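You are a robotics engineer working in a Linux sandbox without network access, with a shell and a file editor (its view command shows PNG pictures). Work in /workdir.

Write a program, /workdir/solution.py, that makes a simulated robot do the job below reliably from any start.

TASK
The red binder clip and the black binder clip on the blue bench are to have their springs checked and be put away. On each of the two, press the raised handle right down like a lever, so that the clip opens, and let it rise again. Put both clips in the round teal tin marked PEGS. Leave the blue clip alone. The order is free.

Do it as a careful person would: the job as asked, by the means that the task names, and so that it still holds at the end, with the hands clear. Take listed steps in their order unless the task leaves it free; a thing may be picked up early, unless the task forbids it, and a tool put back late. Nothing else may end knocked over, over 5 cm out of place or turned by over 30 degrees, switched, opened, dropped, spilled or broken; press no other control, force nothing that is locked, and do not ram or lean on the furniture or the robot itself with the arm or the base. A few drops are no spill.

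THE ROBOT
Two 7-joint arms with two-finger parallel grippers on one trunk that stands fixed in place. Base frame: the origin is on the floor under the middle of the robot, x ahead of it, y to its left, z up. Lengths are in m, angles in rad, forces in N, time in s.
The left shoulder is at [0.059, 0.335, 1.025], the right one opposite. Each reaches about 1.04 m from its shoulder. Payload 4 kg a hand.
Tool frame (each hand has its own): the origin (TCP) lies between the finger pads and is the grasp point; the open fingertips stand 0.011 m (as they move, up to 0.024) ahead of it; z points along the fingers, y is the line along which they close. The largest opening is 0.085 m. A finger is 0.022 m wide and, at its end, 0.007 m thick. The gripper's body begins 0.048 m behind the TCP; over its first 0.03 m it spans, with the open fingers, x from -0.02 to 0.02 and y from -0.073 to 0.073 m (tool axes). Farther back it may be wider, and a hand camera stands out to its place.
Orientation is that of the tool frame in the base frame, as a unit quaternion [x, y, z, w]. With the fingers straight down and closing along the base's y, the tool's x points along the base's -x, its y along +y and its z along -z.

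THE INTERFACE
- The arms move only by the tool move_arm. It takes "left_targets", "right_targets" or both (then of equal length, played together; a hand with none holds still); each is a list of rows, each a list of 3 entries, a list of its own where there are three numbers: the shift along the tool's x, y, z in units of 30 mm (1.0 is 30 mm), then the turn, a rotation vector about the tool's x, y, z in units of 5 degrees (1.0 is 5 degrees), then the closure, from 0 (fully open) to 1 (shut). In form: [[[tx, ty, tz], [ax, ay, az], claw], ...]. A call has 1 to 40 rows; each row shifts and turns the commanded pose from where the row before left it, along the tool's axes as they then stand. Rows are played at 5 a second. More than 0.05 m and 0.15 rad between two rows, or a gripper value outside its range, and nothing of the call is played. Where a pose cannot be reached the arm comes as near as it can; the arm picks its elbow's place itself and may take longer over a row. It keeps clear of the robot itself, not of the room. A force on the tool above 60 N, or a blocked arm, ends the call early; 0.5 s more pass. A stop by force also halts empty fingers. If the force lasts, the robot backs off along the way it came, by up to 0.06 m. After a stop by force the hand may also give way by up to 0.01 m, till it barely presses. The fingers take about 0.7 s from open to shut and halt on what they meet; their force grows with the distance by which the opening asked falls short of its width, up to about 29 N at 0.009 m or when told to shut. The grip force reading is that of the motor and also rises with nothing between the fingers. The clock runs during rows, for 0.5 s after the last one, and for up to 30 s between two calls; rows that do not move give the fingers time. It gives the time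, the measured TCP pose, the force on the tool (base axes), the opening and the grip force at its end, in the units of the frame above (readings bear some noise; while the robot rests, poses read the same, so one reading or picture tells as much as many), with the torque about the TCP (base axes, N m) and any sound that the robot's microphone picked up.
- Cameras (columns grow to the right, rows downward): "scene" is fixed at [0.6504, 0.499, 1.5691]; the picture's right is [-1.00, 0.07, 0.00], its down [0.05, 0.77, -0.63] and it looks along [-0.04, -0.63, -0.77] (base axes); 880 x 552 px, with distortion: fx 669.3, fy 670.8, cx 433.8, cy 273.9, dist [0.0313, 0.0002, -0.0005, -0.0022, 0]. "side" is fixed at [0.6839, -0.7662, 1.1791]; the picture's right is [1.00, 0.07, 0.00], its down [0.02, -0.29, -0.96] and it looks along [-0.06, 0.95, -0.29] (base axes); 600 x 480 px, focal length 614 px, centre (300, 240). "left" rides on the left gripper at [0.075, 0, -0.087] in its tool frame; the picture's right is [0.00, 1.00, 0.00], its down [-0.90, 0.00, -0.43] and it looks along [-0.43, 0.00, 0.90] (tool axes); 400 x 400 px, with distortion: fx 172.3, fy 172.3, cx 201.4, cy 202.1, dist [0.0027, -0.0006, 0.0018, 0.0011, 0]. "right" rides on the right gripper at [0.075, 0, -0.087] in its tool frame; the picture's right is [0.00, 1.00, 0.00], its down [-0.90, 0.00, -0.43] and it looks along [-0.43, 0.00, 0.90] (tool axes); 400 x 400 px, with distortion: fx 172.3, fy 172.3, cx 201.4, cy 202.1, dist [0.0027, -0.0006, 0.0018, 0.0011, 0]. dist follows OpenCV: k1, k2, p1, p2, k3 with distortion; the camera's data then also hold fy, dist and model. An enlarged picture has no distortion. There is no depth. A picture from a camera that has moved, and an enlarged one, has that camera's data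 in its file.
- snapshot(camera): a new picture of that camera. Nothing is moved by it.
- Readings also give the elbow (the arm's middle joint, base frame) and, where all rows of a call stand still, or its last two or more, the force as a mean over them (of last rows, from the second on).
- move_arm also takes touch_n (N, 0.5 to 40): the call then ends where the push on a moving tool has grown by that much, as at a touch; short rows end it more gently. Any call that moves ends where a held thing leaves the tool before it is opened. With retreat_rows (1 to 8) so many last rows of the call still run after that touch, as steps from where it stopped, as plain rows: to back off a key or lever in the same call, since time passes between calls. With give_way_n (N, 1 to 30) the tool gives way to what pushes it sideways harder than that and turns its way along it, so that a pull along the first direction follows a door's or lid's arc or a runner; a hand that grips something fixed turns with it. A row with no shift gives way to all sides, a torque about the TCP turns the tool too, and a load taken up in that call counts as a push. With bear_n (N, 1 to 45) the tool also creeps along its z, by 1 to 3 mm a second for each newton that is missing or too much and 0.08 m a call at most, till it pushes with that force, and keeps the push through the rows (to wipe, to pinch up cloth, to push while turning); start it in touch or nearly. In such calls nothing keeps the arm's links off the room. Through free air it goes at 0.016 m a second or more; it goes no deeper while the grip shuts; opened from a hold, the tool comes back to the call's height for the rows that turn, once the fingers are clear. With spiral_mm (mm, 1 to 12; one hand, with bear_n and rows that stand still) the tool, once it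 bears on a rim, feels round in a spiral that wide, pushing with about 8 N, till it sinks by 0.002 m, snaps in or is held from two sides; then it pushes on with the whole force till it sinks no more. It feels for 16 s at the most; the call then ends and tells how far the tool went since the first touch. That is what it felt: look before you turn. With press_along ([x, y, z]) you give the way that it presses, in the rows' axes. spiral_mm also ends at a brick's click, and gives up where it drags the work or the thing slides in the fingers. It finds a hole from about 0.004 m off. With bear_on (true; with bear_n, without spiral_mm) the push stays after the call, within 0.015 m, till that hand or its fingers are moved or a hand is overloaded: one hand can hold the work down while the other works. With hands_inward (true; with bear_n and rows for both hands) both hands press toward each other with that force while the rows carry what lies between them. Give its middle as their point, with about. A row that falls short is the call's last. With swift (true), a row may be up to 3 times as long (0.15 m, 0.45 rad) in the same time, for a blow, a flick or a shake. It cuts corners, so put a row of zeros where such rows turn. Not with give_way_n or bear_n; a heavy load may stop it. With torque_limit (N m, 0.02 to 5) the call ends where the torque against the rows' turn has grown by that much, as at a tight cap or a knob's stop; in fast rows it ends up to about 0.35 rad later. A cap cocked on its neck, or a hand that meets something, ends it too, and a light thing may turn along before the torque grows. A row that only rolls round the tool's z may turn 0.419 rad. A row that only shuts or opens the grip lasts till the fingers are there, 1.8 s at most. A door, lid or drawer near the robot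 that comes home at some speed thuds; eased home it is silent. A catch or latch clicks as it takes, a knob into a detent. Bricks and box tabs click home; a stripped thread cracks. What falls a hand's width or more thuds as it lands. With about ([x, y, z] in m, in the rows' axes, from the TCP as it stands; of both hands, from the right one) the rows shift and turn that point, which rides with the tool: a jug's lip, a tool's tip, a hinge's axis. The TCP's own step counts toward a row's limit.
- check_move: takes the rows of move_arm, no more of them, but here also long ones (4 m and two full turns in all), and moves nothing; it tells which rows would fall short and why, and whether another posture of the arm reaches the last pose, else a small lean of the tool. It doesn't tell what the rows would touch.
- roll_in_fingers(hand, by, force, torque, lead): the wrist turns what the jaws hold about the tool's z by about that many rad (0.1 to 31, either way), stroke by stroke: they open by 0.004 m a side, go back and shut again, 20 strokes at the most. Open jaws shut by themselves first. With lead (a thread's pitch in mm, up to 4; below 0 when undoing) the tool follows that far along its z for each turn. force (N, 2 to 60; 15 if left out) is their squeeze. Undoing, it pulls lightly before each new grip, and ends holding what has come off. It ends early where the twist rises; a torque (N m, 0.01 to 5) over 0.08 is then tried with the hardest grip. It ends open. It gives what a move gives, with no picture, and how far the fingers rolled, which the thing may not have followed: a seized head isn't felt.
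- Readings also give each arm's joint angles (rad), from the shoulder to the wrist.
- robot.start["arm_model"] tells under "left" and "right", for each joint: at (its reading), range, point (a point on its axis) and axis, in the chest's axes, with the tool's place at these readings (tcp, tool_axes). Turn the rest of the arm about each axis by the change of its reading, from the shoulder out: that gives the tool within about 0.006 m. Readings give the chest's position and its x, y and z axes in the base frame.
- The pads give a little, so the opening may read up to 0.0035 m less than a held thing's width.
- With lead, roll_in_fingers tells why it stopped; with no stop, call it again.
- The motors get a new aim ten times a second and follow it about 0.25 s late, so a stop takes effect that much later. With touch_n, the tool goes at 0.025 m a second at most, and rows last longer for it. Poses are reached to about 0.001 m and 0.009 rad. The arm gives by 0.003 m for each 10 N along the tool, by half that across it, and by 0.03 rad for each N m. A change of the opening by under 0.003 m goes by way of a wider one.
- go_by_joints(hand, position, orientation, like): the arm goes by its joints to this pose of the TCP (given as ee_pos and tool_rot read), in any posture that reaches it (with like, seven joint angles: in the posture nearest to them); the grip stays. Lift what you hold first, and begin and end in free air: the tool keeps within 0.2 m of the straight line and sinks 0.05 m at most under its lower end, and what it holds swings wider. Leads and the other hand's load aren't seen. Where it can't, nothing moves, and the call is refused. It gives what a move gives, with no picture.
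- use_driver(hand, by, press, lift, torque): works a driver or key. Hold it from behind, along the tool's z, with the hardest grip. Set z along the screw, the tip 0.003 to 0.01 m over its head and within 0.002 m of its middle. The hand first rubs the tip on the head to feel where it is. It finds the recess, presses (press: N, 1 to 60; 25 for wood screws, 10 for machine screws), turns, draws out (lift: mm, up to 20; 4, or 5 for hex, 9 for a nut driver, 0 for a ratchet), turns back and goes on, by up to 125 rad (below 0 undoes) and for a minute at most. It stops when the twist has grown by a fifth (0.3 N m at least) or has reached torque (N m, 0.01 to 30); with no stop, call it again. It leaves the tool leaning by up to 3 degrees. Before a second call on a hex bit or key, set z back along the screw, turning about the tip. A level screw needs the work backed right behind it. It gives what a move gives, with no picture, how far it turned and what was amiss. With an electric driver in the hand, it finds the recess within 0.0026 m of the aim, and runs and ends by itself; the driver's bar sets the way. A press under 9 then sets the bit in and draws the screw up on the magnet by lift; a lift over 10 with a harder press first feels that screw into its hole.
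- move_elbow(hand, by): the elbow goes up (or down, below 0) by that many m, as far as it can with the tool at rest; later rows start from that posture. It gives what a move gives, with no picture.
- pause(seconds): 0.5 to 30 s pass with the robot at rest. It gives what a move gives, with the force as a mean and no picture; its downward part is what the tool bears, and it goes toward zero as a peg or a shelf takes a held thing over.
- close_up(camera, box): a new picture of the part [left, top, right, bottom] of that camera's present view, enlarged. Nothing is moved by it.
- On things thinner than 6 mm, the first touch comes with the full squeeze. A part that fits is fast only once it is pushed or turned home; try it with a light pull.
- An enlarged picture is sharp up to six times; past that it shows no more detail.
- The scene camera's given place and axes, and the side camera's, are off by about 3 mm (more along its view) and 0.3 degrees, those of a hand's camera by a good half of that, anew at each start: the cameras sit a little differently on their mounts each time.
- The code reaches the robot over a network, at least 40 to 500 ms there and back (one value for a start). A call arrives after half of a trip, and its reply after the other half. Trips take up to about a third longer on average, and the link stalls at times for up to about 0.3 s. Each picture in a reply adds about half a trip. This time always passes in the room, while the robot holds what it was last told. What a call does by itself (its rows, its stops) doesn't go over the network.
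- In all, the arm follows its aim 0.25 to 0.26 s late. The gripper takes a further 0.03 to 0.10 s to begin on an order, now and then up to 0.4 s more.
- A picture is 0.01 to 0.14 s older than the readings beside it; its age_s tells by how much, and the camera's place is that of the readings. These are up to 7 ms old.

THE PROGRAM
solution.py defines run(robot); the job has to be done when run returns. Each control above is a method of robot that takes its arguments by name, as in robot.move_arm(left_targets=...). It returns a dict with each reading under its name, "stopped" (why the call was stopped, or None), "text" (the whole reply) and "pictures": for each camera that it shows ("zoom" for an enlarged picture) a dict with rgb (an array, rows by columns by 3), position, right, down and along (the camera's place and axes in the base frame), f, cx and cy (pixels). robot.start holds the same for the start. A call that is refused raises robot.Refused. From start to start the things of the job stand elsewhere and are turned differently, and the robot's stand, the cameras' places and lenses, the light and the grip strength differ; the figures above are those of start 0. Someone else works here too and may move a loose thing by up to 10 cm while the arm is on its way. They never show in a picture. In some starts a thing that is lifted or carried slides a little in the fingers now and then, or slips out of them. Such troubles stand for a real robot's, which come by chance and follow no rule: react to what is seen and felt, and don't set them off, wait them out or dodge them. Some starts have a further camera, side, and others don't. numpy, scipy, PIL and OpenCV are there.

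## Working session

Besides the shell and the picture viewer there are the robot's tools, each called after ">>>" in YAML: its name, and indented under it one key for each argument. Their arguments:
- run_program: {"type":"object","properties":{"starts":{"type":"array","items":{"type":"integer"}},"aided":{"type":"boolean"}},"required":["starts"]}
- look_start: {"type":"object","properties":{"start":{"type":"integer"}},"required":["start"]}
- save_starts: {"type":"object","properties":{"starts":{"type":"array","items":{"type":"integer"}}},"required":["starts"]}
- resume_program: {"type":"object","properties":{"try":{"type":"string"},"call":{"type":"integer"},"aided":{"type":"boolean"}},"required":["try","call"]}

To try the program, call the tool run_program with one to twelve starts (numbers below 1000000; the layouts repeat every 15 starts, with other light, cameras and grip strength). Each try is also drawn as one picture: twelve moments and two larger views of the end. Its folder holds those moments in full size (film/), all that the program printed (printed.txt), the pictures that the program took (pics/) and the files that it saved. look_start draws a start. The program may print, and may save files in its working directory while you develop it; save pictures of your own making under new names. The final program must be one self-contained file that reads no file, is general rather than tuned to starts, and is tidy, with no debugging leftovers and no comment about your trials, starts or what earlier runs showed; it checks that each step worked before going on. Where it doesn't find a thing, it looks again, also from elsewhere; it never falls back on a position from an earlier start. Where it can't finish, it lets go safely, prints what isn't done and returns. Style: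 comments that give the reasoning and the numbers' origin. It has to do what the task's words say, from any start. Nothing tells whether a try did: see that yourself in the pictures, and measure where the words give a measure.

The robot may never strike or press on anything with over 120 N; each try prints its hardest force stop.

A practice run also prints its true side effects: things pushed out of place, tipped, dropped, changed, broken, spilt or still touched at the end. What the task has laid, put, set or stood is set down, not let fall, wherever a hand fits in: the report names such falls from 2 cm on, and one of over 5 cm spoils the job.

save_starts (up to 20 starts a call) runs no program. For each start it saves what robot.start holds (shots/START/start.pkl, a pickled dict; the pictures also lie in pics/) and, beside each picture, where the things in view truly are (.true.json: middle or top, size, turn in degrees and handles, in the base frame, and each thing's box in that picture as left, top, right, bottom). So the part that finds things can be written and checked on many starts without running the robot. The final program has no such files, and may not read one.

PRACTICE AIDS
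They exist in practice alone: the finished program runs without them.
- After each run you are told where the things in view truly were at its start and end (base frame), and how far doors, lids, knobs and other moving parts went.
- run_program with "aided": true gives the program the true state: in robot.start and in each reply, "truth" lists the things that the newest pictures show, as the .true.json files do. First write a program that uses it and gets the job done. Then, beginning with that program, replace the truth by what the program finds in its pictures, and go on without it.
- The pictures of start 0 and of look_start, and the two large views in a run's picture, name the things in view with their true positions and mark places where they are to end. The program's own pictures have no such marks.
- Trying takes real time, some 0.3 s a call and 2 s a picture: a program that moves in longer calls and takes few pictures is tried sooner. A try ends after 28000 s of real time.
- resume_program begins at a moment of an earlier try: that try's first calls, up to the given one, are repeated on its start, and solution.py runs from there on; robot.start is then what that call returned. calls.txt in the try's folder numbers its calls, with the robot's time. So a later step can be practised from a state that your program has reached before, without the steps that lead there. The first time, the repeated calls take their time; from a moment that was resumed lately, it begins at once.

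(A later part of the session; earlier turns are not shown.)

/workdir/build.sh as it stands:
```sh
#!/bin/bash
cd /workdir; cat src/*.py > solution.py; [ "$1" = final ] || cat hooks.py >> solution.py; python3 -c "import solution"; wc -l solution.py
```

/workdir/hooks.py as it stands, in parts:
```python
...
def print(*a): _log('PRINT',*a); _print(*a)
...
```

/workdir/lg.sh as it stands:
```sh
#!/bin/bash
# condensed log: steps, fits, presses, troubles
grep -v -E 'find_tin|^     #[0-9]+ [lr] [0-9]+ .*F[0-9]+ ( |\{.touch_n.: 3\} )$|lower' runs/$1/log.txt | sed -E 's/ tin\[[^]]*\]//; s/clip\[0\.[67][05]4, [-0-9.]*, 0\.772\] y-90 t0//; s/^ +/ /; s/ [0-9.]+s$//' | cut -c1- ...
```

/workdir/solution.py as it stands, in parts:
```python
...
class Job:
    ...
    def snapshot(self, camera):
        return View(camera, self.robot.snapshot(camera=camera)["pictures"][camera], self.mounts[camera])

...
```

>>> run_program:
  starts: [158,159,160,161,162,163,164]

```text
start 158: the program ran to its end; ended at 318 s after 159 calls; force stops 0; side effects: none; picture: runs/042_start158/film.png
truly, at the start (base frame, m): red binder clip handle middle [0.708, 0.144, 0.772], turned to -0.0 degrees (shut 0.0, open 32.0); black binder clip handle middle [0.717, -0.117, 0.772], turned to -0.0 degrees (shut 0.0, open 32.0); binder clip middle [0.714, 0.153, 0.772], turned -35.0 degrees; peg tin middle [0.848, -0.042, 0.786], turned -101.0 degrees; binder clip middle [0.71, -0.125, 0.772], turned 137.0 degrees; blue binder clip handle middle [0.644, -0.001, 0.772], turned to -0.0 degrees (shut 0.0, open 32.0); binder clip middle [0.654, -0.001, 0.772], turned -90.0 degrees; floral fabric piece middle [0.761, -0.424, 0.773]; black fabric weight middle [0.662,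 0.34, 0.766], turned -85.0 degrees; ribbon roll middle [0.712, 0.278, 0.774], turned -90.0 degrees
truly, at the end (base frame, m): red binder clip handle middle [0.816, -0.029, 0.778], turned to -0.0 degrees (shut 0.0, open 32.0); black binder clip handle middle [0.87, -0.031, 0.778], turned to -0.0 degrees (shut 0.0, open 32.0); binder clip middle [0.818, -0.03, 0.768], turned 157.0 degrees; peg tin middle [0.848, -0.042, 0.786], turned -101.0 degrees; binder clip middle [0.867, -0.032, 0.768], turned 22.0 degrees; lining roll middle [0.635, 0.537, 0.895], turned 50.0 degrees; black fabric weight middle [0.662, 0.34, 0.766], turned -85.0 degrees; pin tin lid middle [0.776, 0.369, 0.867], turned to -0.0 degrees (shut 0.0, open 120.0); ribbon roll middle [0.712, 0.278, 0.774], turned -90.0 degrees; nozzle cap middle [0.815, 0.3, 0.898], turned -112.0 degrees; lining roll middle [0.612, 0.603, 0.915], turned -20.0 degrees; glue nozzle middle [0.815, 0.3, 0.886], turned -112.0 degrees; lid middle [0.84, 0.242, 0.923], turned -115.0 degrees; pin tin middle [0.78, 0.368, 0.814], turned -105.0 degrees; spare glue bottle middle [0.815, 0.3, 0.818], turned -112.0 degrees; floral fabric piece middle [0.761, -0.424, 0.773]
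truly, parts that move: red binder clip handle turns from 0 (shut) to 32 (open) degrees: -0 at the start, -0 to 32 on the way, -0 at the end; black binder clip handle turns from 0 (shut) to 32 (open) degrees: -0 at the start, -0 to 32 on the way, -0 at the end; blue binder clip handle turns from 0 (shut) to 32 (open) degrees: -0 at the start, -0 to -0 on the way, -0 at the end; pin tin lid turns from 0 (shut) to 120 (open) degrees: -0 at the start, -0 to -0 on the way, -0 at the end
The black clip: spring checked, in the tin.
The red clip: spring checked, in the tin.

start 159: the program ran to its end; ended at 300 s after 164 calls; force stops 0; side effects: none; picture: runs/042_start159/film.png
truly, at the start (base frame, m): red binder clip handle middle [0.825, 0.128, 0.772], turned to -0.0 degrees (shut 0.0, open 32.0); black binder clip handle middle [0.759, -0.082, 0.772], turned to -0.0 degrees (shut 0.0, open 32.0); binder clip middle [0.835, 0.124, 0.772], turned -111.0 degrees; peg tin middle [0.871, -0.04, 0.786], turned -173.0 degrees; binder clip middle [0.75, -0.088, 0.772], turned 122.0 degrees; nozzle cap middle [0.765, 0.3, 0.898], turned -112.0 degrees; lid middle [0.79, 0.242, 0.923], turned -115.0 degrees; pin tin lid middle [0.726, 0.369, 0.867], turned to -0.0 degrees (shut 0.0, open 120.0); black fabric weight middle [0.612, 0.34, 0.766], turned -85.0 degrees; ribbon roll middle [0.662, 0.278, 0.774], turned -90.0 degrees; glue nozzle middle [0.765, 0.3, 0.886], turned -112.0 degrees; lining roll middle [0.585, 0.537, 0.895], turned 50.0 degrees; pin tin middle [0.73, 0.368, 0.814], turned -105.0 degrees; spare glue bottle middle [0.765, 0.3, 0.818], turned -112.0 degrees; stiffener bottle middle [0.79, 0.242, 0.844], turned -115.0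 degrees; blue binder clip handle middle [0.594, -0.001, 0.772], turned to -0.0 degrees (shut 0.0, open 32.0)
truly, at the end (base frame, m): red binder clip handle middle [0.84, -0.049, 0.778], turned to -0.0 degrees (shut 0.0, open 32.0); black binder clip handle middle [0.891, -0.032, 0.778], turned to -0.0 degrees (shut 0.0, open 32.0); binder clip middle [0.843, -0.048, 0.768], turned -158.0 degrees; peg tin middle [0.871, -0.04, 0.786], turned -173.0 degrees; binder clip middle [0.888, -0.033, 0.768], turned 16.0 degrees; pin tin lid middle [0.726, 0.369, 0.867], turned to -0.0 degrees (shut 0.0, open 120.0); lining roll middle [0.585, 0.537, 0.895], turned 50.0 degrees; black fabric weight middle [0.612, 0.34, 0.766], turned -85.0 degrees; nozzle cap middle [0.765, 0.3, 0.898], turned -112.0 degrees; ribbon roll middle [0.662, 0.278, 0.774], turned -90.0 degrees; glue nozzle middle [0.765, 0.3, 0.886], turned -112.0 degrees; lid middle [0.79, 0.242, 0.923], turned -115.0 degrees; pin tin middle [0.73, 0.368, 0.814], turned -105.0 degrees; lining roll middle [0.562, 0.603, 0.915], turned -20.0 degrees; spare glue bottle middle [0.765, 0.3, 0.818], turned -112.0 degrees; stiffener bottle middle [0.79, 0.242, 0.844], turned -115.0 degrees
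truly, parts that move: red binder clip handle turns from 0 (shut) to 32 (open) degrees: -0 at the start, -0 to 32 on the way, -0 at the end; black binder clip handle turns from 0 (shut) to 32 (open) degrees: -0 at the start, -0 to 32 on the way, -0 at the end; pin tin lid turns from 0 (shut) to 120 (open) degrees: -0 at the start, -0 to -0 on the way, -0 at the end; blue binder clip handle turns from 0 (shut) to 32 (open) degrees: -0 at the start, -0 to -0 on the way, -0 at the end
The black clip: spring checked, in the tin.
The red clip: spring checked, in the tin.

start 160: the program ran to its end; ended at 302 s after 161 calls; force stops 0; side effects: none; picture: runs/042_start160/film.png
truly, at the start (base frame, m): red binder clip handle middle [0.773, 0.163, 0.772], turned to -0.0 degrees (shut 0.0, open 32.0); black binder clip handle middle [0.74, -0.103, 0.772], turned to -0.0 degrees (shut 0.0, open 32.0); binder clip middle [0.779, 0.154, 0.772], turned -151.0 degrees; peg tin middle [0.916, 0.096, 0.786], turned 156.0 degrees; binder clip middle [0.733, -0.096, 0.772], turned 41.0 degrees; black fabric weight middle [0.662, 0.34, 0.766], turned -85.0 degrees; ribbon roll middle [0.712, 0.278, 0.774], turned -90.0 degrees; nozzle cap middle [0.815, 0.3, 0.898], turned -112.0 degrees; lid middle [0.84, 0.242, 0.923], turned -115.0 degrees; pin tin lid middle [0.776, 0.369, 0.867], turned to -0.0 degrees (shut 0.0, open 120.0); glue nozzle middle [0.815, 0.3, 0.886], turned -112.0 degrees; blue binder clip handle middle [0.644, -0.001, 0.772], turned to -0.0 degrees (shut 0.0, open 32.0); binder clip middle [0.654, -0.001, 0.772], turned -90.0 degrees; lining roll middle [0.635, 0.537, 0.895], turned 50.0 degrees; pin tin middle [0.78, 0.368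, 0.814], turned -105.0 degrees; stiffener bottle middle [0.84, 0.242, 0.844], turned -115.0 degrees
truly, at the end (base frame, m): red binder clip handle middle [0.891, 0.104, 0.778], turned to -0.0 degrees (shut 0.0, open 32.0); black binder clip handle middle [0.937, 0.089, 0.778], turned to -0.0 degrees (shut 0.0, open 32.0); binder clip middle [0.894, 0.103, 0.768], turned 163.0 degrees; peg tin middle [0.916, 0.096, 0.786], turned 156.0 degrees; binder clip middle [0.934, 0.09, 0.768], turned -24.0 degrees; lining roll middle [0.635, 0.537, 0.895], turned 50.0 degrees; black fabric weight middle [0.662, 0.34, 0.766], turned -85.0 degrees; pin tin lid middle [0.776, 0.369, 0.867], turned to -0.0 degrees (shut 0.0, open 120.0); ribbon roll middle [0.712, 0.278, 0.774], turned -90.0 degrees; lining roll middle [0.612, 0.603, 0.915], turned -20.0 degrees; nozzle cap middle [0.815, 0.3, 0.898], turned -112.0 degrees; glue nozzle middle [0.815, 0.3, 0.886], turned -112.0 degrees; lid middle [0.84, 0.242, 0.923], turned -115.0 degrees; pin tin middle [0.78, 0.368, 0.814], turned -105.0 degrees; spare glue bottle middle [0.815, 0.3, 0.818], turned -112.0 degrees; floral fabric piece middle [0.761, -0.424, 0.773]
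truly, parts that move: red binder clip handle turns from 0 (shut) to 32 (open) degrees: -0 at the start, -0 to 32 on the way, -0 at the end; black binder clip handle turns from 0 (shut) to 32 (open) degrees: -0 at the start, -0 to 32 on the way, -0 at the end; pin tin lid turns from 0 (shut) to 120 (open) degrees: -0 at the start, -0 to -0 on the way, -0 at the end; blue binder clip handle turns from 0 (shut) to 32 (open) degrees: -0 at the start, -0 to -0 on the way, -0 at the end
The black clip: spring checked, in the tin.
The red clip: spring checked, in the tin.

start 161: the program ran to its end; ended at 316 s after 163 calls; force stops 0; side effects: none; picture: runs/042_start161/film.png
truly, at the start (base frame, m): red binder clip handle middle [0.711, 0.25, 0.772], turned to -0.0 degrees (shut 0.0, open 32.0); black binder clip handle middle [0.734, -0.091, 0.772], turned to -0.0 degrees (shut 0.0, open 32.0); binder clip middle [0.721, 0.249, 0.772], turned -96.0 degrees; peg tin middle [0.815, 0.024, 0.786], turned -78.0 degrees; binder clip middle [0.724, -0.091, 0.772], turned 87.0 degrees; black fabric weight middle [0.662, 0.39, 0.766], turned -85.0 degrees; lining roll middle [0.635, 0.587, 0.895], turned 50.0 degrees; ribbon roll middle [0.712, 0.328, 0.774], turned -90.0 degrees; pin tin lid middle [0.776, 0.419, 0.867], turned to -0.0 degrees (shut 0.0, open 120.0); nozzle cap middle [0.815, 0.35, 0.898], turned -112.0 degrees; glue nozzle middle [0.815, 0.35, 0.886], turned -112.0 degrees; lid middle [0.84, 0.292, 0.923], turned -115.0 degrees; lining roll middle [0.612, 0.653, 0.915], turned -20.0 degrees; blue binder clip handle middle [0.644, 0.049, 0.772], turned to -0.0 degrees (shut 0.0, open 32.0); pin tin middle [0.78, 0.418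, 0.814], turned -105.0 degrees; binder clip middle [0.654, 0.049, 0.772], turned -90.0 degrees
truly, at the end (base frame, m): red binder clip handle middle [0.788, 0.037, 0.778], turned to -0.0 degrees (shut 0.0, open 32.0); black binder clip handle middle [0.836, 0.019, 0.778], turned to -0.0 degrees (shut 0.0, open 32.0); binder clip middle [0.791, 0.036, 0.768], turned 157.0 degrees; peg tin middle [0.815, 0.024, 0.786], turned -78.0 degrees; binder clip middle [0.833, 0.02, 0.768], turned -23.0 degrees; black fabric weight middle [0.662, 0.39, 0.766], turned -85.0 degrees; ribbon roll middle [0.712, 0.328, 0.774], turned -90.0 degrees; nozzle cap middle [0.815, 0.35, 0.898], turned -112.0 degrees; glue nozzle middle [0.815, 0.35, 0.886], turned -112.0 degrees; lid middle [0.84, 0.292, 0.923], turned -115.0 degrees; floral fabric piece middle [0.761, -0.374, 0.773]; spare glue bottle middle [0.815, 0.35, 0.818], turned -112.0 degrees; blue binder clip handle middle [0.644, 0.049, 0.772], turned to -0.0 degrees (shut 0.0, open 32.0); binder clip middle [0.654, 0.049, 0.772], turned -90.0 degrees; stiffener bottle middle [0.84, 0.292, 0.844], turned -115.0 degrees
truly, parts that move: red binder clip handle turns from 0 (shut) to 32 (open) degrees: -0 at the start, -0 to 32 on the way, -0 at the end; black binder clip handle turns from 0 (shut) to 32 (open) degrees: -0 at the start, -0 to 32 on the way, -0 at the end; pin tin lid turns from 0 (shut) to 120 (open) degrees: -0 at the start, -0 to -0 on the way, -0 at the end; blue binder clip handle turns from 0 (shut) to 32 (open) degrees: -0 at the start, -0 to -0 on the way, -0 at the end
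The black clip: spring checked, in the tin.
The red clip: spring checked, in the tin.

start 162: the program ran to its end; ended at 316 s after 155 calls; force stops 0; side effects: none; picture: runs/042_start162/film.png
truly, at the start (base frame, m): red binder clip handle middle [0.897, 0.071, 0.772], turned to -0.0 degrees (shut 0.0, open 32.0); black binder clip handle middle [0.904, -0.155, 0.772], turned to -0.0 degrees (shut 0.0, open 32.0); binder clip middle [0.898, 0.061, 0.772], turned -174.0 degrees; peg tin middle [0.951, -0.045, 0.786], turned -84.0 degrees; binder clip middle [0.894, -0.158, 0.772], turned 103.0 degrees; blue binder clip handle middle [0.694, -0.051, 0.772], turned to -0.0 degrees (shut 0.0, open 32.0); binder clip middle [0.704, -0.051, 0.772], turned -90.0 degrees
truly, at the end (base frame, m): red binder clip handle middle [0.937, -0.048, 0.778], turned to -0.0 degrees (shut 0.0, open 32.0); black binder clip handle middle [0.977, -0.034, 0.778], turned to -0.0 degrees (shut 0.0, open 32.0); binder clip middle [0.94, -0.048, 0.768], turned -167.0 degrees; peg tin middle [0.951, -0.045, 0.786], turned -84.0 degrees; binder clip middle [0.98, -0.034, 0.768], turned -165.0 degrees; lining roll middle [0.685, 0.487, 0.895], turned 50.0 degrees; lining roll middle [0.662, 0.553, 0.915], turned -20.0 degrees; black fabric weight middle [0.712, 0.29, 0.766], turned -85.0 degrees; pin tin lid middle [0.826, 0.319, 0.867], turned to -0.0 degrees (shut 0.0, open 120.0); ribbon roll middle [0.762, 0.228, 0.774], turned -90.0 degrees; nozzle cap middle [0.865, 0.25, 0.898], turned -112.0 degrees; pin tin middle [0.83, 0.318, 0.814], turned -105.0 degrees; glue nozzle middle [0.865, 0.25, 0.886], turned -112.0 degrees; blue binder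 clip handle middle [0.694, -0.051, 0.772], turned to -0.0 degrees (shut 0.0, open 32.0); binder clip middle [0.704, -0.051, 0.772], turned -90.0 degrees; lid middle [0.89, 0.192, 0.923], turned -115.0 degrees
truly, parts that move: red binder clip handle turns from 0 (shut) to 32 (open) degrees: -0 at the start, -0 to 32 on the way, -0 at the end; black binder clip handle turns from 0 (shut) to 32 (open) degrees: -0 at the start, -0 to 32 on the way, -0 at the end; blue binder clip handle turns from 0 (shut) to 32 (open) degrees: -0 at the start, -0 to -0 on the way, -0 at the end; pin tin lid turns from 0 (shut) to 120 (open) degrees: -0 at the start, -0 to -0 on the way, -0 at the end
The black clip: spring checked, in the tin.
The red clip: spring checked, in the tin.

start 163: the program ran to its end; ended at 333 s after 157 calls; force stops 0; side effects: none; picture: runs/042_start163/film.png
truly, at the start (base frame, m): red binder clip handle middle [0.689, -0.027, 0.772], turned to -0.0 degrees (shut 0.0, open 32.0); black binder clip handle middle [0.694, -0.192, 0.772], turned to -0.0 degrees (shut 0.0, open 32.0); binder clip middle [0.681, -0.021, 0.772], turned 54.0 degrees; peg tin middle [0.85, -0.138, 0.786], turned 96.0 degrees; binder clip middle [0.704, -0.195, 0.772], turned -112.0 degrees; blue binder clip handle middle [0.594, -0.051, 0.772], turned to -0.0 degrees (shut 0.0, open 32.0); binder clip middle [0.604, -0.051, 0.772], turned -90.0 degrees; lid middle [0.79, 0.192, 0.923], turned -115.0 degrees; nozzle cap middle [0.765, 0.25, 0.898], turned -112.0 degrees; ribbon roll middle [0.662, 0.228, 0.774], turned -90.0 degrees; glue nozzle middle [0.765, 0.25, 0.886], turned -112.0 degrees; black fabric weight middle [0.612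, 0.29, 0.766], turned -85.0 degrees; pin tin lid middle [0.726, 0.319, 0.867], turned to -0.0 degrees (shut 0.0, open 120.0); stiffener bottle middle [0.79, 0.192, 0.844], turned -115.0 degrees
truly, at the end (base frame, m): red binder clip handle middle [0.821, -0.143, 0.778], turned to -0.0 degrees (shut 0.0, open 32.0); black binder clip handle middle [0.872, -0.133, 0.778], turned to -0.0 degrees (shut 0.0, open 32.0); binder clip middle [0.824, -0.142, 0.768], turned -171.0 degrees; peg tin middle [0.85, -0.138, 0.786], turned 96.0 degrees; binder clip middle [0.869, -0.133, 0.768], turned 18.0 degrees; lining roll middle [0.585, 0.487, 0.895], turned 50.0 degrees; pin tin lid middle [0.726, 0.319, 0.867], turned to -0.0 degrees (shut 0.0, open 120.0); lining roll middle [0.562, 0.553, 0.915], turned -20.0 degrees; black fabric weight middle [0.612, 0.29, 0.766], turned -85.0 degrees; nozzle cap middle [0.765, 0.25, 0.898], turned -112.0 degrees; glue nozzle middle [0.765, 0.25, 0.886], turned -112.0 degrees; ribbon roll middle [0.662, 0.228, 0.774], turned -90.0 degrees; pin tin middle [0.73, 0.318, 0.814], turned -105.0 degrees; lid middle [0.79, 0.192, 0.923], turned -115.0 degrees; spare glue bottle middle [0.765, 0.25, 0.818], turned -112.0 degrees; stiffener bottle middle [0.79, 0.192, 0.844], turned -115.0 degrees
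truly, parts that move: red binder clip handle turns from 0 (shut) to 32 (open) degrees: -0 at the start, -0 to 32 on the way, -0 at the end; black binder clip handle turns from 0 (shut) to 32 (open) degrees: -0 at the start, -0 to 32 on the way, -0 at the end; blue binder clip handle turns from 0 (shut) to 32 (open) degrees: -0 at the start, -0 to -0 on the way, -0 at the end; pin tin lid turns from 0 (shut) to 120 (open) degrees: -0 at the start, -0 to -0 on the way, -0 at the end
The black clip: spring checked, in the tin.
The red clip: spring checked, in the tin.

start 164: the program ran to its end; ended at 322 s after 164 calls; force stops 0; side effects: none; picture: runs/042_start164/film.png
truly, at the start (base frame, m): red binder clip handle middle [0.754, -0.001, 0.772], turned to -0.0 degrees (shut 0.0, open 32.0); black binder clip handle middle [0.755, -0.101, 0.772], turned to -0.0 degrees (shut 0.0, open 32.0); binder clip middle [0.755, 0.009, 0.772], turned -5.0 degrees; peg tin middle [0.954, -0.029, 0.786], turned 83.0 degrees; binder clip middle [0.765, -0.1, 0.772], turned -89.0 degrees; blue binder clip handle middle [0.694, -0.051, 0.772], turned to -0.0 degrees (shut 0.0, open 32.0); binder clip middle [0.704, -0.051, 0.772], turned -90.0 degrees
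truly, at the end (base frame, m): red binder clip handle middle [0.938, -0.027, 0.778], turned to -0.0 degrees (shut 0.0, open 32.0); black binder clip handle middle [0.98, -0.022, 0.778], turned to -0.0 degrees (shut 0.0, open 32.0); binder clip middle [0.941, -0.026, 0.768], turned -163.0 degrees; peg tin middle [0.954, -0.029, 0.786], turned 83.0 degrees; binder clip middle [0.983, -0.021, 0.768], turned -167.0 degrees; lining roll middle [0.685, 0.487, 0.895], turned 50.0 degrees; lining roll middle [0.662, 0.553, 0.915], turned -20.0 degrees; black fabric weight middle [0.712, 0.29, 0.766], turned -85.0 degrees; pin tin lid middle [0.826, 0.319, 0.867], turned to -0.0 degrees (shut 0.0, open 120.0); ribbon roll middle [0.762, 0.228, 0.774], turned -90.0 degrees; nozzle cap middle [0.865, 0.25, 0.898], turned -112.0 degrees; pin tin middle [0.83, 0.318, 0.814], turned -105.0 degrees; glue nozzle middle [0.865, 0.25, 0.886], turned -112.0 degrees; blue binder clip handle middle [0.694, -0.051, 0.772], turned to -0.0 degrees (shut 0.0, open 32.0); binder clip middle [0.704, -0.051, 0.772], turned -90.0 degrees; lid middle [0.89, 0.192, 0.923], turned -115.0 degrees
truly, parts that move: red binder clip handle turns from 0 (shut) to 32 (open) degrees: -0 at the start, -0 to 32 on the way, -0 at the end; black binder clip handle turns from 0 (shut) to 32 (open) degrees: -0 at the start, -0 to 32 on the way, -0 at the end; blue binder clip handle turns from 0 (shut) to 32 (open) degrees: -0 at the start, -0 to -0 on the way, -0 at the end; pin tin lid turns from 0 (shut) to 120 (open) degrees: -0 at the start, -0 to -0 on the way, -0 at the end
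The black clip: spring checked, in the tin.
The red clip: spring checked, in the tin.
```

View /workdir/runs/042_start162/film.png

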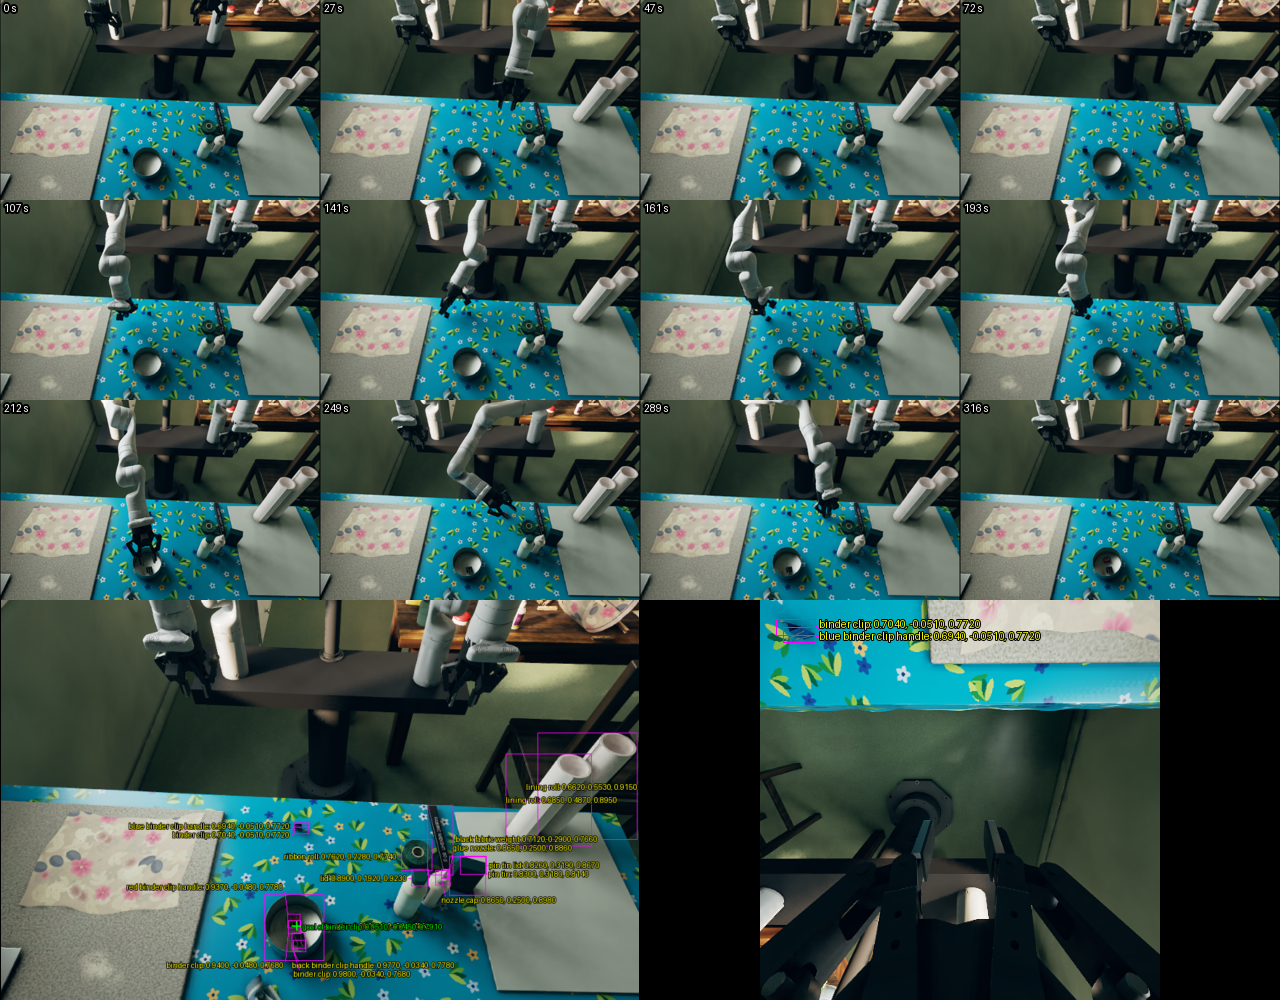

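>>> resume_program:
  try: "runs/040_start124"
  call: 385

```text
start 124: the program crashed; ended at 643 s after 0 calls; force stops 0; side effects: none; picture: runs/043_start124/film.png
truly, at the start (base frame, m): red binder clip handle middle [0.708, 0.0, 0.772], turned to -0.0 degrees (shut 0.0, open 32.0); black binder clip handle middle [0.668, -0.148, 0.772], turned to -0.0 degrees (shut 0.0, open 32.0); binder clip middle [0.705, 0.01, 0.772], turned 12.0 degrees; peg tin middle [0.848, -0.016, 0.786], turned 171.0 degrees; binder clip middle [0.659, -0.153, 0.772], turned 115.0 degrees; blue binder clip handle middle [0.594, -0.051, 0.772], turned to -0.0 degrees (shut 0.0, open 32.0); binder clip middle [0.604, -0.051, 0.772], turned -90.0 degrees; black fabric weight middle [0.612, 0.29, 0.766], turned -85.0 degrees; ribbon roll middle [0.662, 0.228, 0.774], turned -90.0 degrees; lid middle [0.79, 0.192, 0.923], turned -115.0 degrees; nozzle cap middle [0.765, 0.25, 0.898], turned -112.0 degrees; glue nozzle middle [0.765, 0.25, 0.886], turned -112.0 degrees; pin tin lid middle [0.726, 0.319, 0.867], turned to -0.0 degrees (shut 0.0, open 120.0); floral fabric piece middle [0.711, -0.474, 0.773]; lining roll middle [0.585, 0.487, 0.895], turned 50.0 degrees; stiffener bottle middle [0.79, 0.192, 0.844], turned -115.0 degrees
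truly, at the end (base frame, m): red binder clip handle middle [0.713, -0.002, 0.773], turned to -0.0 degrees (shut 0.0, open 32.0); black binder clip handle middle [0.681, -0.033, 0.762], turned to -0.0 degrees (shut 0.0, open 32.0); binder clip middle [0.71, 0.008, 0.772], turned 15.0 degrees; peg tin middle [0.847, 0.08, 0.786], turned 172.0 degrees; binder clip middle [0.683, -0.032, 0.772], turned 26.0 degrees; stiffener bottle middle [0.79, 0.192, 0.844], turned -115.0 degrees; lid middle [0.79, 0.192, 0.923], turned -115.0 degrees; binder clip middle [0.604, -0.051, 0.772], turned -90.0 degrees; blue binder clip handle middle [0.594, -0.051, 0.772], turned to -0.0 degrees (shut 0.0, open 32.0); glue nozzle middle [0.765, 0.25, 0.886], turned -112.0 degrees; nozzle cap middle [0.765, 0.25, 0.898], turned -112.0 degrees; spare glue bottle middle [0.765, 0.25, 0.818], turned -112.0 degrees; ribbon roll middle [0.662, 0.228, 0.774], turned -90.0 degrees; pin tin lid middle [0.726, 0.319, 0.867], turned to -0.0 degrees (shut 0.0, open 120.0); pin tin middle [0.73, 0.318, 0.814], turned -105.0 degrees; black fabric weight middle [0.612, 0.29, 0.766], turned -85.0 degrees
truly, parts that move: red binder clip handle turns from 0 (shut) to 32 (open) degrees: -0 at the start, -0 to -0 on the way, -0 at the end; black binder clip handle turns from 0 (shut) to 32 (open) degrees: -0 at the start, -0 to 32 on the way, -0 at the end; blue binder clip handle turns from 0 (shut) to 32 (open) degrees: -0 at the start, -0 to -0 on the way, -0 at the end; pin tin lid turns from 0 (shut) to 120 (open) degrees: -0 at the start, -0 to -0 on the way, -0 at the end
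Traceback (most recent call last):
  File "solution.py", line 1459, in run
    Job(robot).do()
    ~~~^^^^^^^
  File "solution.py", line 1078, in __init__
    self.hands = {side: Hand(robot, side) for side in SHOULDER}
                        ~~~~^^^^^^^^^^^^^
  File "solution.py", line 992, in __init__
    self.picture = robot.start["pictures"][side]
                   ~~~~~~~~~~~~~~~~~~~~~~~^^^^^^
KeyError: 'left'
```

>>> resume_program:
  try: "runs/040_start124"
  call: 383

```text
start 124: the program crashed; ended at 642 s after 0 calls; force stops 0; side effects: none; picture: runs/044_start124/film.png
truly, at the start (base frame, m): red binder clip handle middle [0.708, 0.0, 0.772], turned to -0.0 degrees (shut 0.0, open 32.0); black binder clip handle middle [0.668, -0.148, 0.772], turned to -0.0 degrees (shut 0.0, open 32.0); binder clip middle [0.705, 0.01, 0.772], turned 12.0 degrees; peg tin middle [0.848, -0.016, 0.786], turned 171.0 degrees; binder clip middle [0.659, -0.153, 0.772], turned 115.0 degrees; blue binder clip handle middle [0.594, -0.051, 0.772], turned to -0.0 degrees (shut 0.0, open 32.0); binder clip middle [0.604, -0.051, 0.772], turned -90.0 degrees; black fabric weight middle [0.612, 0.29, 0.766], turned -85.0 degrees; ribbon roll middle [0.662, 0.228, 0.774], turned -90.0 degrees; lid middle [0.79, 0.192, 0.923], turned -115.0 degrees; nozzle cap middle [0.765, 0.25, 0.898], turned -112.0 degrees; glue nozzle middle [0.765, 0.25, 0.886], turned -112.0 degrees; pin tin lid middle [0.726, 0.319, 0.867], turned to -0.0 degrees (shut 0.0, open 120.0); floral fabric piece middle [0.711, -0.474, 0.773]; lining roll middle [0.585, 0.487, 0.895], turned 50.0 degrees; stiffener bottle middle [0.79, 0.192, 0.844], turned -115.0 degrees
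truly, at the end (base frame, m): red binder clip handle middle [0.713, -0.002, 0.773], turned to -0.0 degrees (shut 0.0, open 32.0); black binder clip handle middle [0.681, -0.033, 0.762], turned to -0.0 degrees (shut 0.0, open 32.0); binder clip middle [0.71, 0.008, 0.772], turned 15.0 degrees; peg tin middle [0.847, 0.08, 0.786], turned 172.0 degrees; binder clip middle [0.683, -0.032, 0.772], turned 26.0 degrees; stiffener bottle middle [0.79, 0.192, 0.844], turned -115.0 degrees; lid middle [0.79, 0.192, 0.923], turned -115.0 degrees; binder clip middle [0.604, -0.051, 0.772], turned -90.0 degrees; blue binder clip handle middle [0.594, -0.051, 0.772], turned to -0.0 degrees (shut 0.0, open 32.0); glue nozzle middle [0.765, 0.25, 0.886], turned -112.0 degrees; nozzle cap middle [0.765, 0.25, 0.898], turned -112.0 degrees; spare glue bottle middle [0.765, 0.25, 0.818], turned -112.0 degrees; ribbon roll middle [0.662, 0.228, 0.774], turned -90.0 degrees; pin tin lid middle [0.726, 0.319, 0.867], turned to -0.0 degrees (shut 0.0, open 120.0); pin tin middle [0.73, 0.318, 0.814], turned -105.0 degrees; black fabric weight middle [0.612, 0.29, 0.766], turned -85.0 degrees
truly, parts that move: red binder clip handle turns from 0 (shut) to 32 (open) degrees: -0 at the start, -0 to -0 on the way, -0 at the end; black binder clip handle turns from 0 (shut) to 32 (open) degrees: -0 at the start, -0 to 32 on the way, -0 at the end; blue binder clip handle turns from 0 (shut) to 32 (open) degrees: -0 at the start, -0 to -0 on the way, -0 at the end; pin tin lid turns from 0 (shut) to 120 (open) degrees: -0 at the start, -0 to -0 on the way, -0 at the end
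Traceback (most recent call last):
  File "solution.py", line 1459, in run
    Job(robot).do()
    ~~~^^^^^^^
  File "solution.py", line 1078, in __init__
    self.hands = {side: Hand(robot, side) for side in SHOULDER}
                        ~~~~^^^^^^^^^^^^^
  File "solution.py", line 992, in __init__
    self.picture = robot.start["pictures"][side]
                   ~~~~~~~~~~~~~~~~~~~~~~~^^^^^^
KeyError: 'left'
```

```bash
cd /workdir; ./build.sh; cat >> solution.py <<'E'
_run2=run
def run(robot):
    robot.start['pictures']={s:robot.snapshot(camera=s)['pictures'][s] for s in ('left','right')}
    _run2(robot)
E
python3 -c "import solution"
```

```text
1514 solution.py
```

>>> resume_program:
  try: "runs/040_start124"
  call: 383

```text
start 124: the program ran to its end; ended at 1379 s after 336 calls; force stops 0; side effects: none; picture: runs/045_start124/film.png
truly, at the start (base frame, m): red binder clip handle middle [0.708, 0.0, 0.772], turned to -0.0 degrees (shut 0.0, open 32.0); black binder clip handle middle [0.668, -0.148, 0.772], turned to -0.0 degrees (shut 0.0, open 32.0); binder clip middle [0.705, 0.01, 0.772], turned 12.0 degrees; peg tin middle [0.848, -0.016, 0.786], turned 171.0 degrees; binder clip middle [0.659, -0.153, 0.772], turned 115.0 degrees; blue binder clip handle middle [0.594, -0.051, 0.772], turned to -0.0 degrees (shut 0.0, open 32.0); binder clip middle [0.604, -0.051, 0.772], turned -90.0 degrees; black fabric weight middle [0.612, 0.29, 0.766], turned -85.0 degrees; ribbon roll middle [0.662, 0.228, 0.774], turned -90.0 degrees; lid middle [0.79, 0.192, 0.923], turned -115.0 degrees; nozzle cap middle [0.765, 0.25, 0.898], turned -112.0 degrees; glue nozzle middle [0.765, 0.25, 0.886], turned -112.0 degrees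; pin tin lid middle [0.726, 0.319, 0.867], turned to -0.0 degrees (shut 0.0, open 120.0); floral fabric piece middle [0.711, -0.474, 0.773]; lining roll middle [0.585, 0.487, 0.895], turned 50.0 degrees; stiffener bottle middle [0.79, 0.192, 0.844], turned -115.0 degrees
truly, at the end (base frame, m): red binder clip handle middle [0.869, 0.072, 0.778], turned to -0.0 degrees (shut 0.0, open 32.0); black binder clip handle middle [0.824, 0.09, 0.766], turned to -0.0 degrees (shut 0.0, open 32.0); binder clip middle [0.866, 0.073, 0.768], turned -18.0 degrees; peg tin middle [0.847, 0.08, 0.786], turned 172.0 degrees; binder clip middle [0.822, 0.091, 0.776], turned 162.0 degrees; lining roll middle [0.585, 0.487, 0.895], turned 50.0 degrees; pin tin lid middle [0.726, 0.319, 0.867], turned to -0.0 degrees (shut 0.0, open 120.0); lining roll middle [0.562, 0.553, 0.915], turned -20.0 degrees; black fabric weight middle [0.612, 0.29, 0.766], turned -85.0 degrees; nozzle cap middle [0.765, 0.25, 0.898], turned -112.0 degrees; ribbon roll middle [0.662, 0.228, 0.774], turned -90.0 degrees; pin tin middle [0.73, 0.318, 0.814], turned -105.0 degrees; lid middle [0.79, 0.192, 0.923], turned -115.0 degrees; spare glue bottle middle [0.765, 0.25, 0.818], turned -112.0 degrees; stiffener bottle middle [0.79, 0.192, 0.844], turned -115.0 degrees; blue binder clip handle middle [0.594, -0.051, 0.772], turned to -0.0 degrees (shut 0.0, open 32.0)
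truly, parts that move: red binder clip handle turns from 0 (shut) to 32 (open) degrees: -0 at the start, -0 to 32 on the way, -0 at the end; black binder clip handle turns from 0 (shut) to 32 (open) degrees: -0 at the start, -0 to 32 on the way, -0 at the end; blue binder clip handle turns from 0 (shut) to 32 (open) degrees: -0 at the start, -0 to -0 on the way, -0 at the end; pin tin lid turns from 0 (shut) to 120 (open) degrees: -0 at the start, -0 to -0 on the way, -0 at the end
The black clip is not where it was.
The black clip: spring checked, in the tin.
The red clip: spring checked, in the tin.
```

```bash
cd /workdir; cp sol_final2.py solution.py; ./lg.sh 045_start124 135 | grep -v zoom | head -90
```

```text
>> survey ()
 calibrate () = 0.7586
 fit_clip () = (0.6497 standing(0.5998,-0.0576,-92) -0.1834 0.1920)
 fit_clip () = (0.6453 lying(0.6897,-0.0305,27) -0.1841 0.0412)
 fit_clip () = (0.7177 standing(0.7147,0.0047,14) 0.4329 0.0712)
 #56 r 10 [0.7049 -0.1643 0.7837 tw-0 ln-0,0] w0.2 F5 {'bear_n': 4} 
 calibrate () = 0.7597
>> press (black opt(0.0 right [0.6706 -0.0404 0.8082 tw27 ln6,3]))
 fit_clip () = (0.7291 lying(0.6879,-0.0313,26) -0.1793 0.0364)
 #65 r 10 [0.6693 -0.0412 0.8089 tw27 ln6,3] w0.0 F4 {'bear_n': 5} 
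 #66 r 10 [0.6716 -0.0401 0.8081 tw27 ln7,4] w0.0 F26 {'bear_n': 26} 
 #67 r 10 [0.6714 -0.0397 0.7978 tw27 ln7,4] w0.0 F30 {'bear_n': 29}  heard: thud
 #68 r 10 [0.6697 -0.0407 0.8083 tw27 ln6,3] w0.0 F6 {'bear_n': 5} 
>> stow (black opt(0.9 left [0.6637 -0.0433 0.7984 tw26 ln18,9]))
 fit_clip () = (0.5295 standing(0.6996,-0.0250,-152) 0.1112 0.0552)
 fit_clip () = (0.5547 lying(0.7053,-0.0231,27) -0.1882 0.0470)
 fit_clip () = (0.5434 lying(0.7065,-0.0217,26) -0.2019 0.0499)
>> lay (black dict)
>> drag (black)
 fit_clip () = (0.5842 lying(0.7015,-0.0230,27) -0.1255 0.0475)
 fit_clip () = (0.6841 standing(0.7151,0.0053,10) 0.4208 0.0575)
PRINT The black clip is not where it was.
>> survey ()
 calibrate () = 0.7597
 fit_clip () = (0.6559 standing(0.5984,-0.0564,-92) -0.1411 0.1978)
 fit_clip () = (0.6403 standing(0.7162,0.0069,12) 0.4031 0.0469)
 fit_clip () = (0.6850 standing(0.7152,0.0070,11) 0.4092 0.0609)
POSTURE #131 l [0.9032 0.0101 1.0033 tw-21 ln51,-20] [0.419, 0.962, 0.157, 0.885, -0.311, 0.347, 0.208]
 fit_clip () = (0.2256 lying(1.1613,-0.0922,5) -0.1421 -0.0952)
 fit_clip () = (0.2214 lying(0.5154,-0.3938,-173) -0.2167 -0.0011)
 fit_clip () = (0.3381 standing(0.6592,-0.3759,-50) -0.0826 0.0044)
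 fit_clip () = (0.2410 standing(0.8877,0.1180,-56) -0.0819 -0.0045)
 fit_clip () = (0.2507 standing(0.8111,0.1143,67) -0.0841 -0.0165)
 fit_clip () = (0.2990 standing(0.8065,0.0441,150) -0.0786 -0.2019)
 fit_clip () = (0.3477 standing(0.8914,0.0380,-136) -0.1128 -0.0673)
 clips_in_tin () = ()
 fit_clip () = (0.2100 standing(0.8860,0.1172,-47) -0.0949 0.0203)
 fit_clip () = (0.2346 standing(0.8134,0.1130,63) -0.0802 0.00068)
 fit_clip () = (0.2485 standing(0.8208,0.0428,173) -0.0498 -0.1754)
 fit_clip () = (0.3083 standing(0.8932,0.0480,23) -0.0269 -0.0803)
 clips_in_tin () = ()
POSTURE #144 l [0.6501 0.1160 1.0288 tw-78 ln38,-12] [0.38, 0.372, 0.023, 1.7, 0.075, 0.37, 0.941]
 fit_clip () = (0.1900 standing(0.8843,0.1096,-70) -0.0592 0.0194)
 fit_clip () = (0.2231 standing(0.8278,0.1173,-140) -0.0990 -0.1130)
 fit_clip () = (0.1899 standing(0.8332,0.0436,139) -0.0765 -0.1064)
 fit_clip () = (0.1736 standing(0.8837,0.0441,-136) -0.0953 -0.0020)
 clips_in_tin () = ()
>> survey ()
 calibrate () = 0.7597
 fit_clip () = (0.6546 standing(0.5998,-0.0568,-90) -0.1730 0.2066)
 fit_clip () = (0.6277 standing(0.7145,0.0063,14) 0.4503 0.0464)
 fit_clip () = (0.6581 standing(0.7156,0.0063,12) 0.3954 0.0562)
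 fit_clip () = (0.1541 lying(0.6574,-0.4149,-46) 0.3281 -0.0329)
 fit_clip () = (0.3117 standing(0.8252,0.3454,18) -0.1168 0.0647)
 fit_clip () = (0.4685 standing(0.6782,0.2424,-5) -0.3602 -0.1618)
 fit_clip () = (0.4774 standing(0.6472,0.2038,-70) -0.3384 -0.1016)
 fit_clip () = (0.4415 standing(0.6587,0.2105,-35) -0.3113 -0.2129)
 fit_clip () = (0.2023 standing(0.8852,0.1159,-61) -0.0667 0.0268)
 fit_clip () = (0.2587 standing(0.8108,0.1165,81) -0.0969 -0.1164)
 fit_clip () = (0.3306 standing(0.8206,0.0409,154) -0.0775 -0.1866)
 fit_clip () = (0.2549 standing(0.8865,0.0409,-142) -0.1298 -0.0374)
 clips_in_tin () = ()
 fit_clip () = (0.1780 standing(0.8768,0.1162,-20) -0.0459 -0.0284)
 fit_clip () = (0.2856 standing(0.8160,0.1134,-140) -0.1003 -0.1064)
 fit_clip () = (0.2561 standing(0.8145,0.0423,-80) -0.0801 -0.1533)
 fit_clip () = (0.2189 standing(0.8871,0.0409,-146) -0.1162 -0.0351)
 clips_in_tin () = ()
 fit_clip () = (0.2062 standing(0.8822,0.1166,-20) -0.0400 -0.0384)
 fit_clip () = (0.1681 standing(0.8495,0.1163,-162) -0.0822 -0.0374)
 fit_clip () = (0.2751 standing(0.8091,0.0424,140) -0.1439 -0.0399)
 fit_clip () = (0.1605 lying(0.8867,0.0423,10) -0.0813 -0.0086)
 clips_in_tin () = ()
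>> lay (red dict)
>> drag (red)
 fit_clip () = (0.6540 standing(0.7153,0.0048,11) 0.4204 0.0535)
 #221 r 10 [0.7142 0.0057 0.8094 tw27 ln8,-1] w0.0 F5 {'bear_n': 4} 
 #222 r 10 [0.6840 0.0582 0.7965 tw27 ln8,-1] w0.0 F1 {'bear_n': 4} 
 fit_clip () = (0.3856 standing(0.7107,0.0323,20) 0.4815 0.0620)
 fit_clip () = (0.6953 lying(0.7172,0.0237,13) 0.5131 0.0328)
>> press (red opt(0.1 right [0.6962 0.0188 0.8082 tw13 ln7,2]))
 fit_clip () = (0.7231 lying(0.7167,0.0214,13) 0.5198 0.0247)
 #237 r 10 [0.6963 0.0166 0.8087 tw13 ln7,1] w0.0 F6 {'bear_n': 5} 
 #238 r 10 [0.6980 0.0185 0.7984 tw13 ln8,2] w0.0 F25 {'bear_n': 26}  heard: thud
 #239 r 10 [0.6970 0.0173 0.8092 tw13 ln7,1] w0.0 F6 {'bear_n': 5} 
>> stow (red opt(3.4 left [0.6904 0.0153 0.7984 tw13 ln19,4]))
 fit_clip () = (0.6767 lying(0.7238,0.0262,13) 0.4925 0.0367)
>> stow (red opt(2.5 left [0.6976 0.0200 0.7984 tw13 ln19,5]))
 fit_clip () = (0.7006 lying(0.7233,0.0263,13) 0.4885 0.0346)
 fit_clip () = (0.4002 standing(0.8687,0.0773,-13) 0.2155 0.0443)
 fit_clip () = (0.2804 standing(0.8511,0.0766,-14) 0.1101 0.0313)
```

View /workdir/runs/045_start124/film.png

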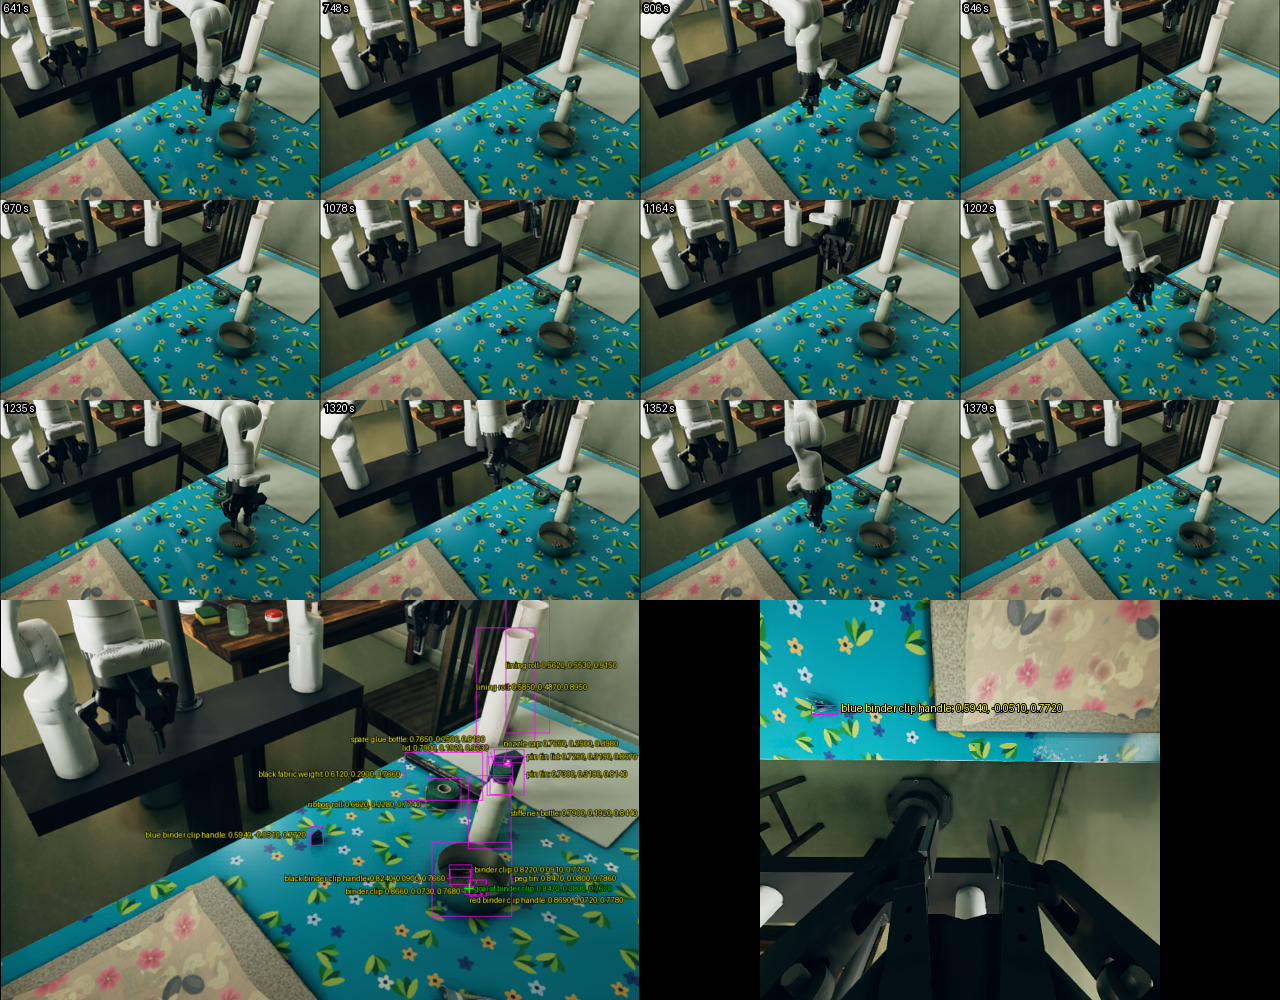

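```bash
cd /workdir; cmp solution.py runs/042_start164/solution.py && echo same; python3 - <<'E'
import ast,re
s=open('solution.py').read(); t=ast.parse(s)
names=set()
for n in ast.walk(t):
    if isinstance(n,(ast.FunctionDef,ast.ClassDef)): names.add(n.name)
for n in t.body:
    if isinstance(n,ast.Assign):
        for x in ast.walk(n.targets[0]):
            if isinstance(x,ast.Name): names.add(x.id)
print('unused:',[n for n in names if len(re.findall(r'\b'+n+r'\b',s))<2])
E
```

```text
same
unused: ['__getitem__', 'run']
```

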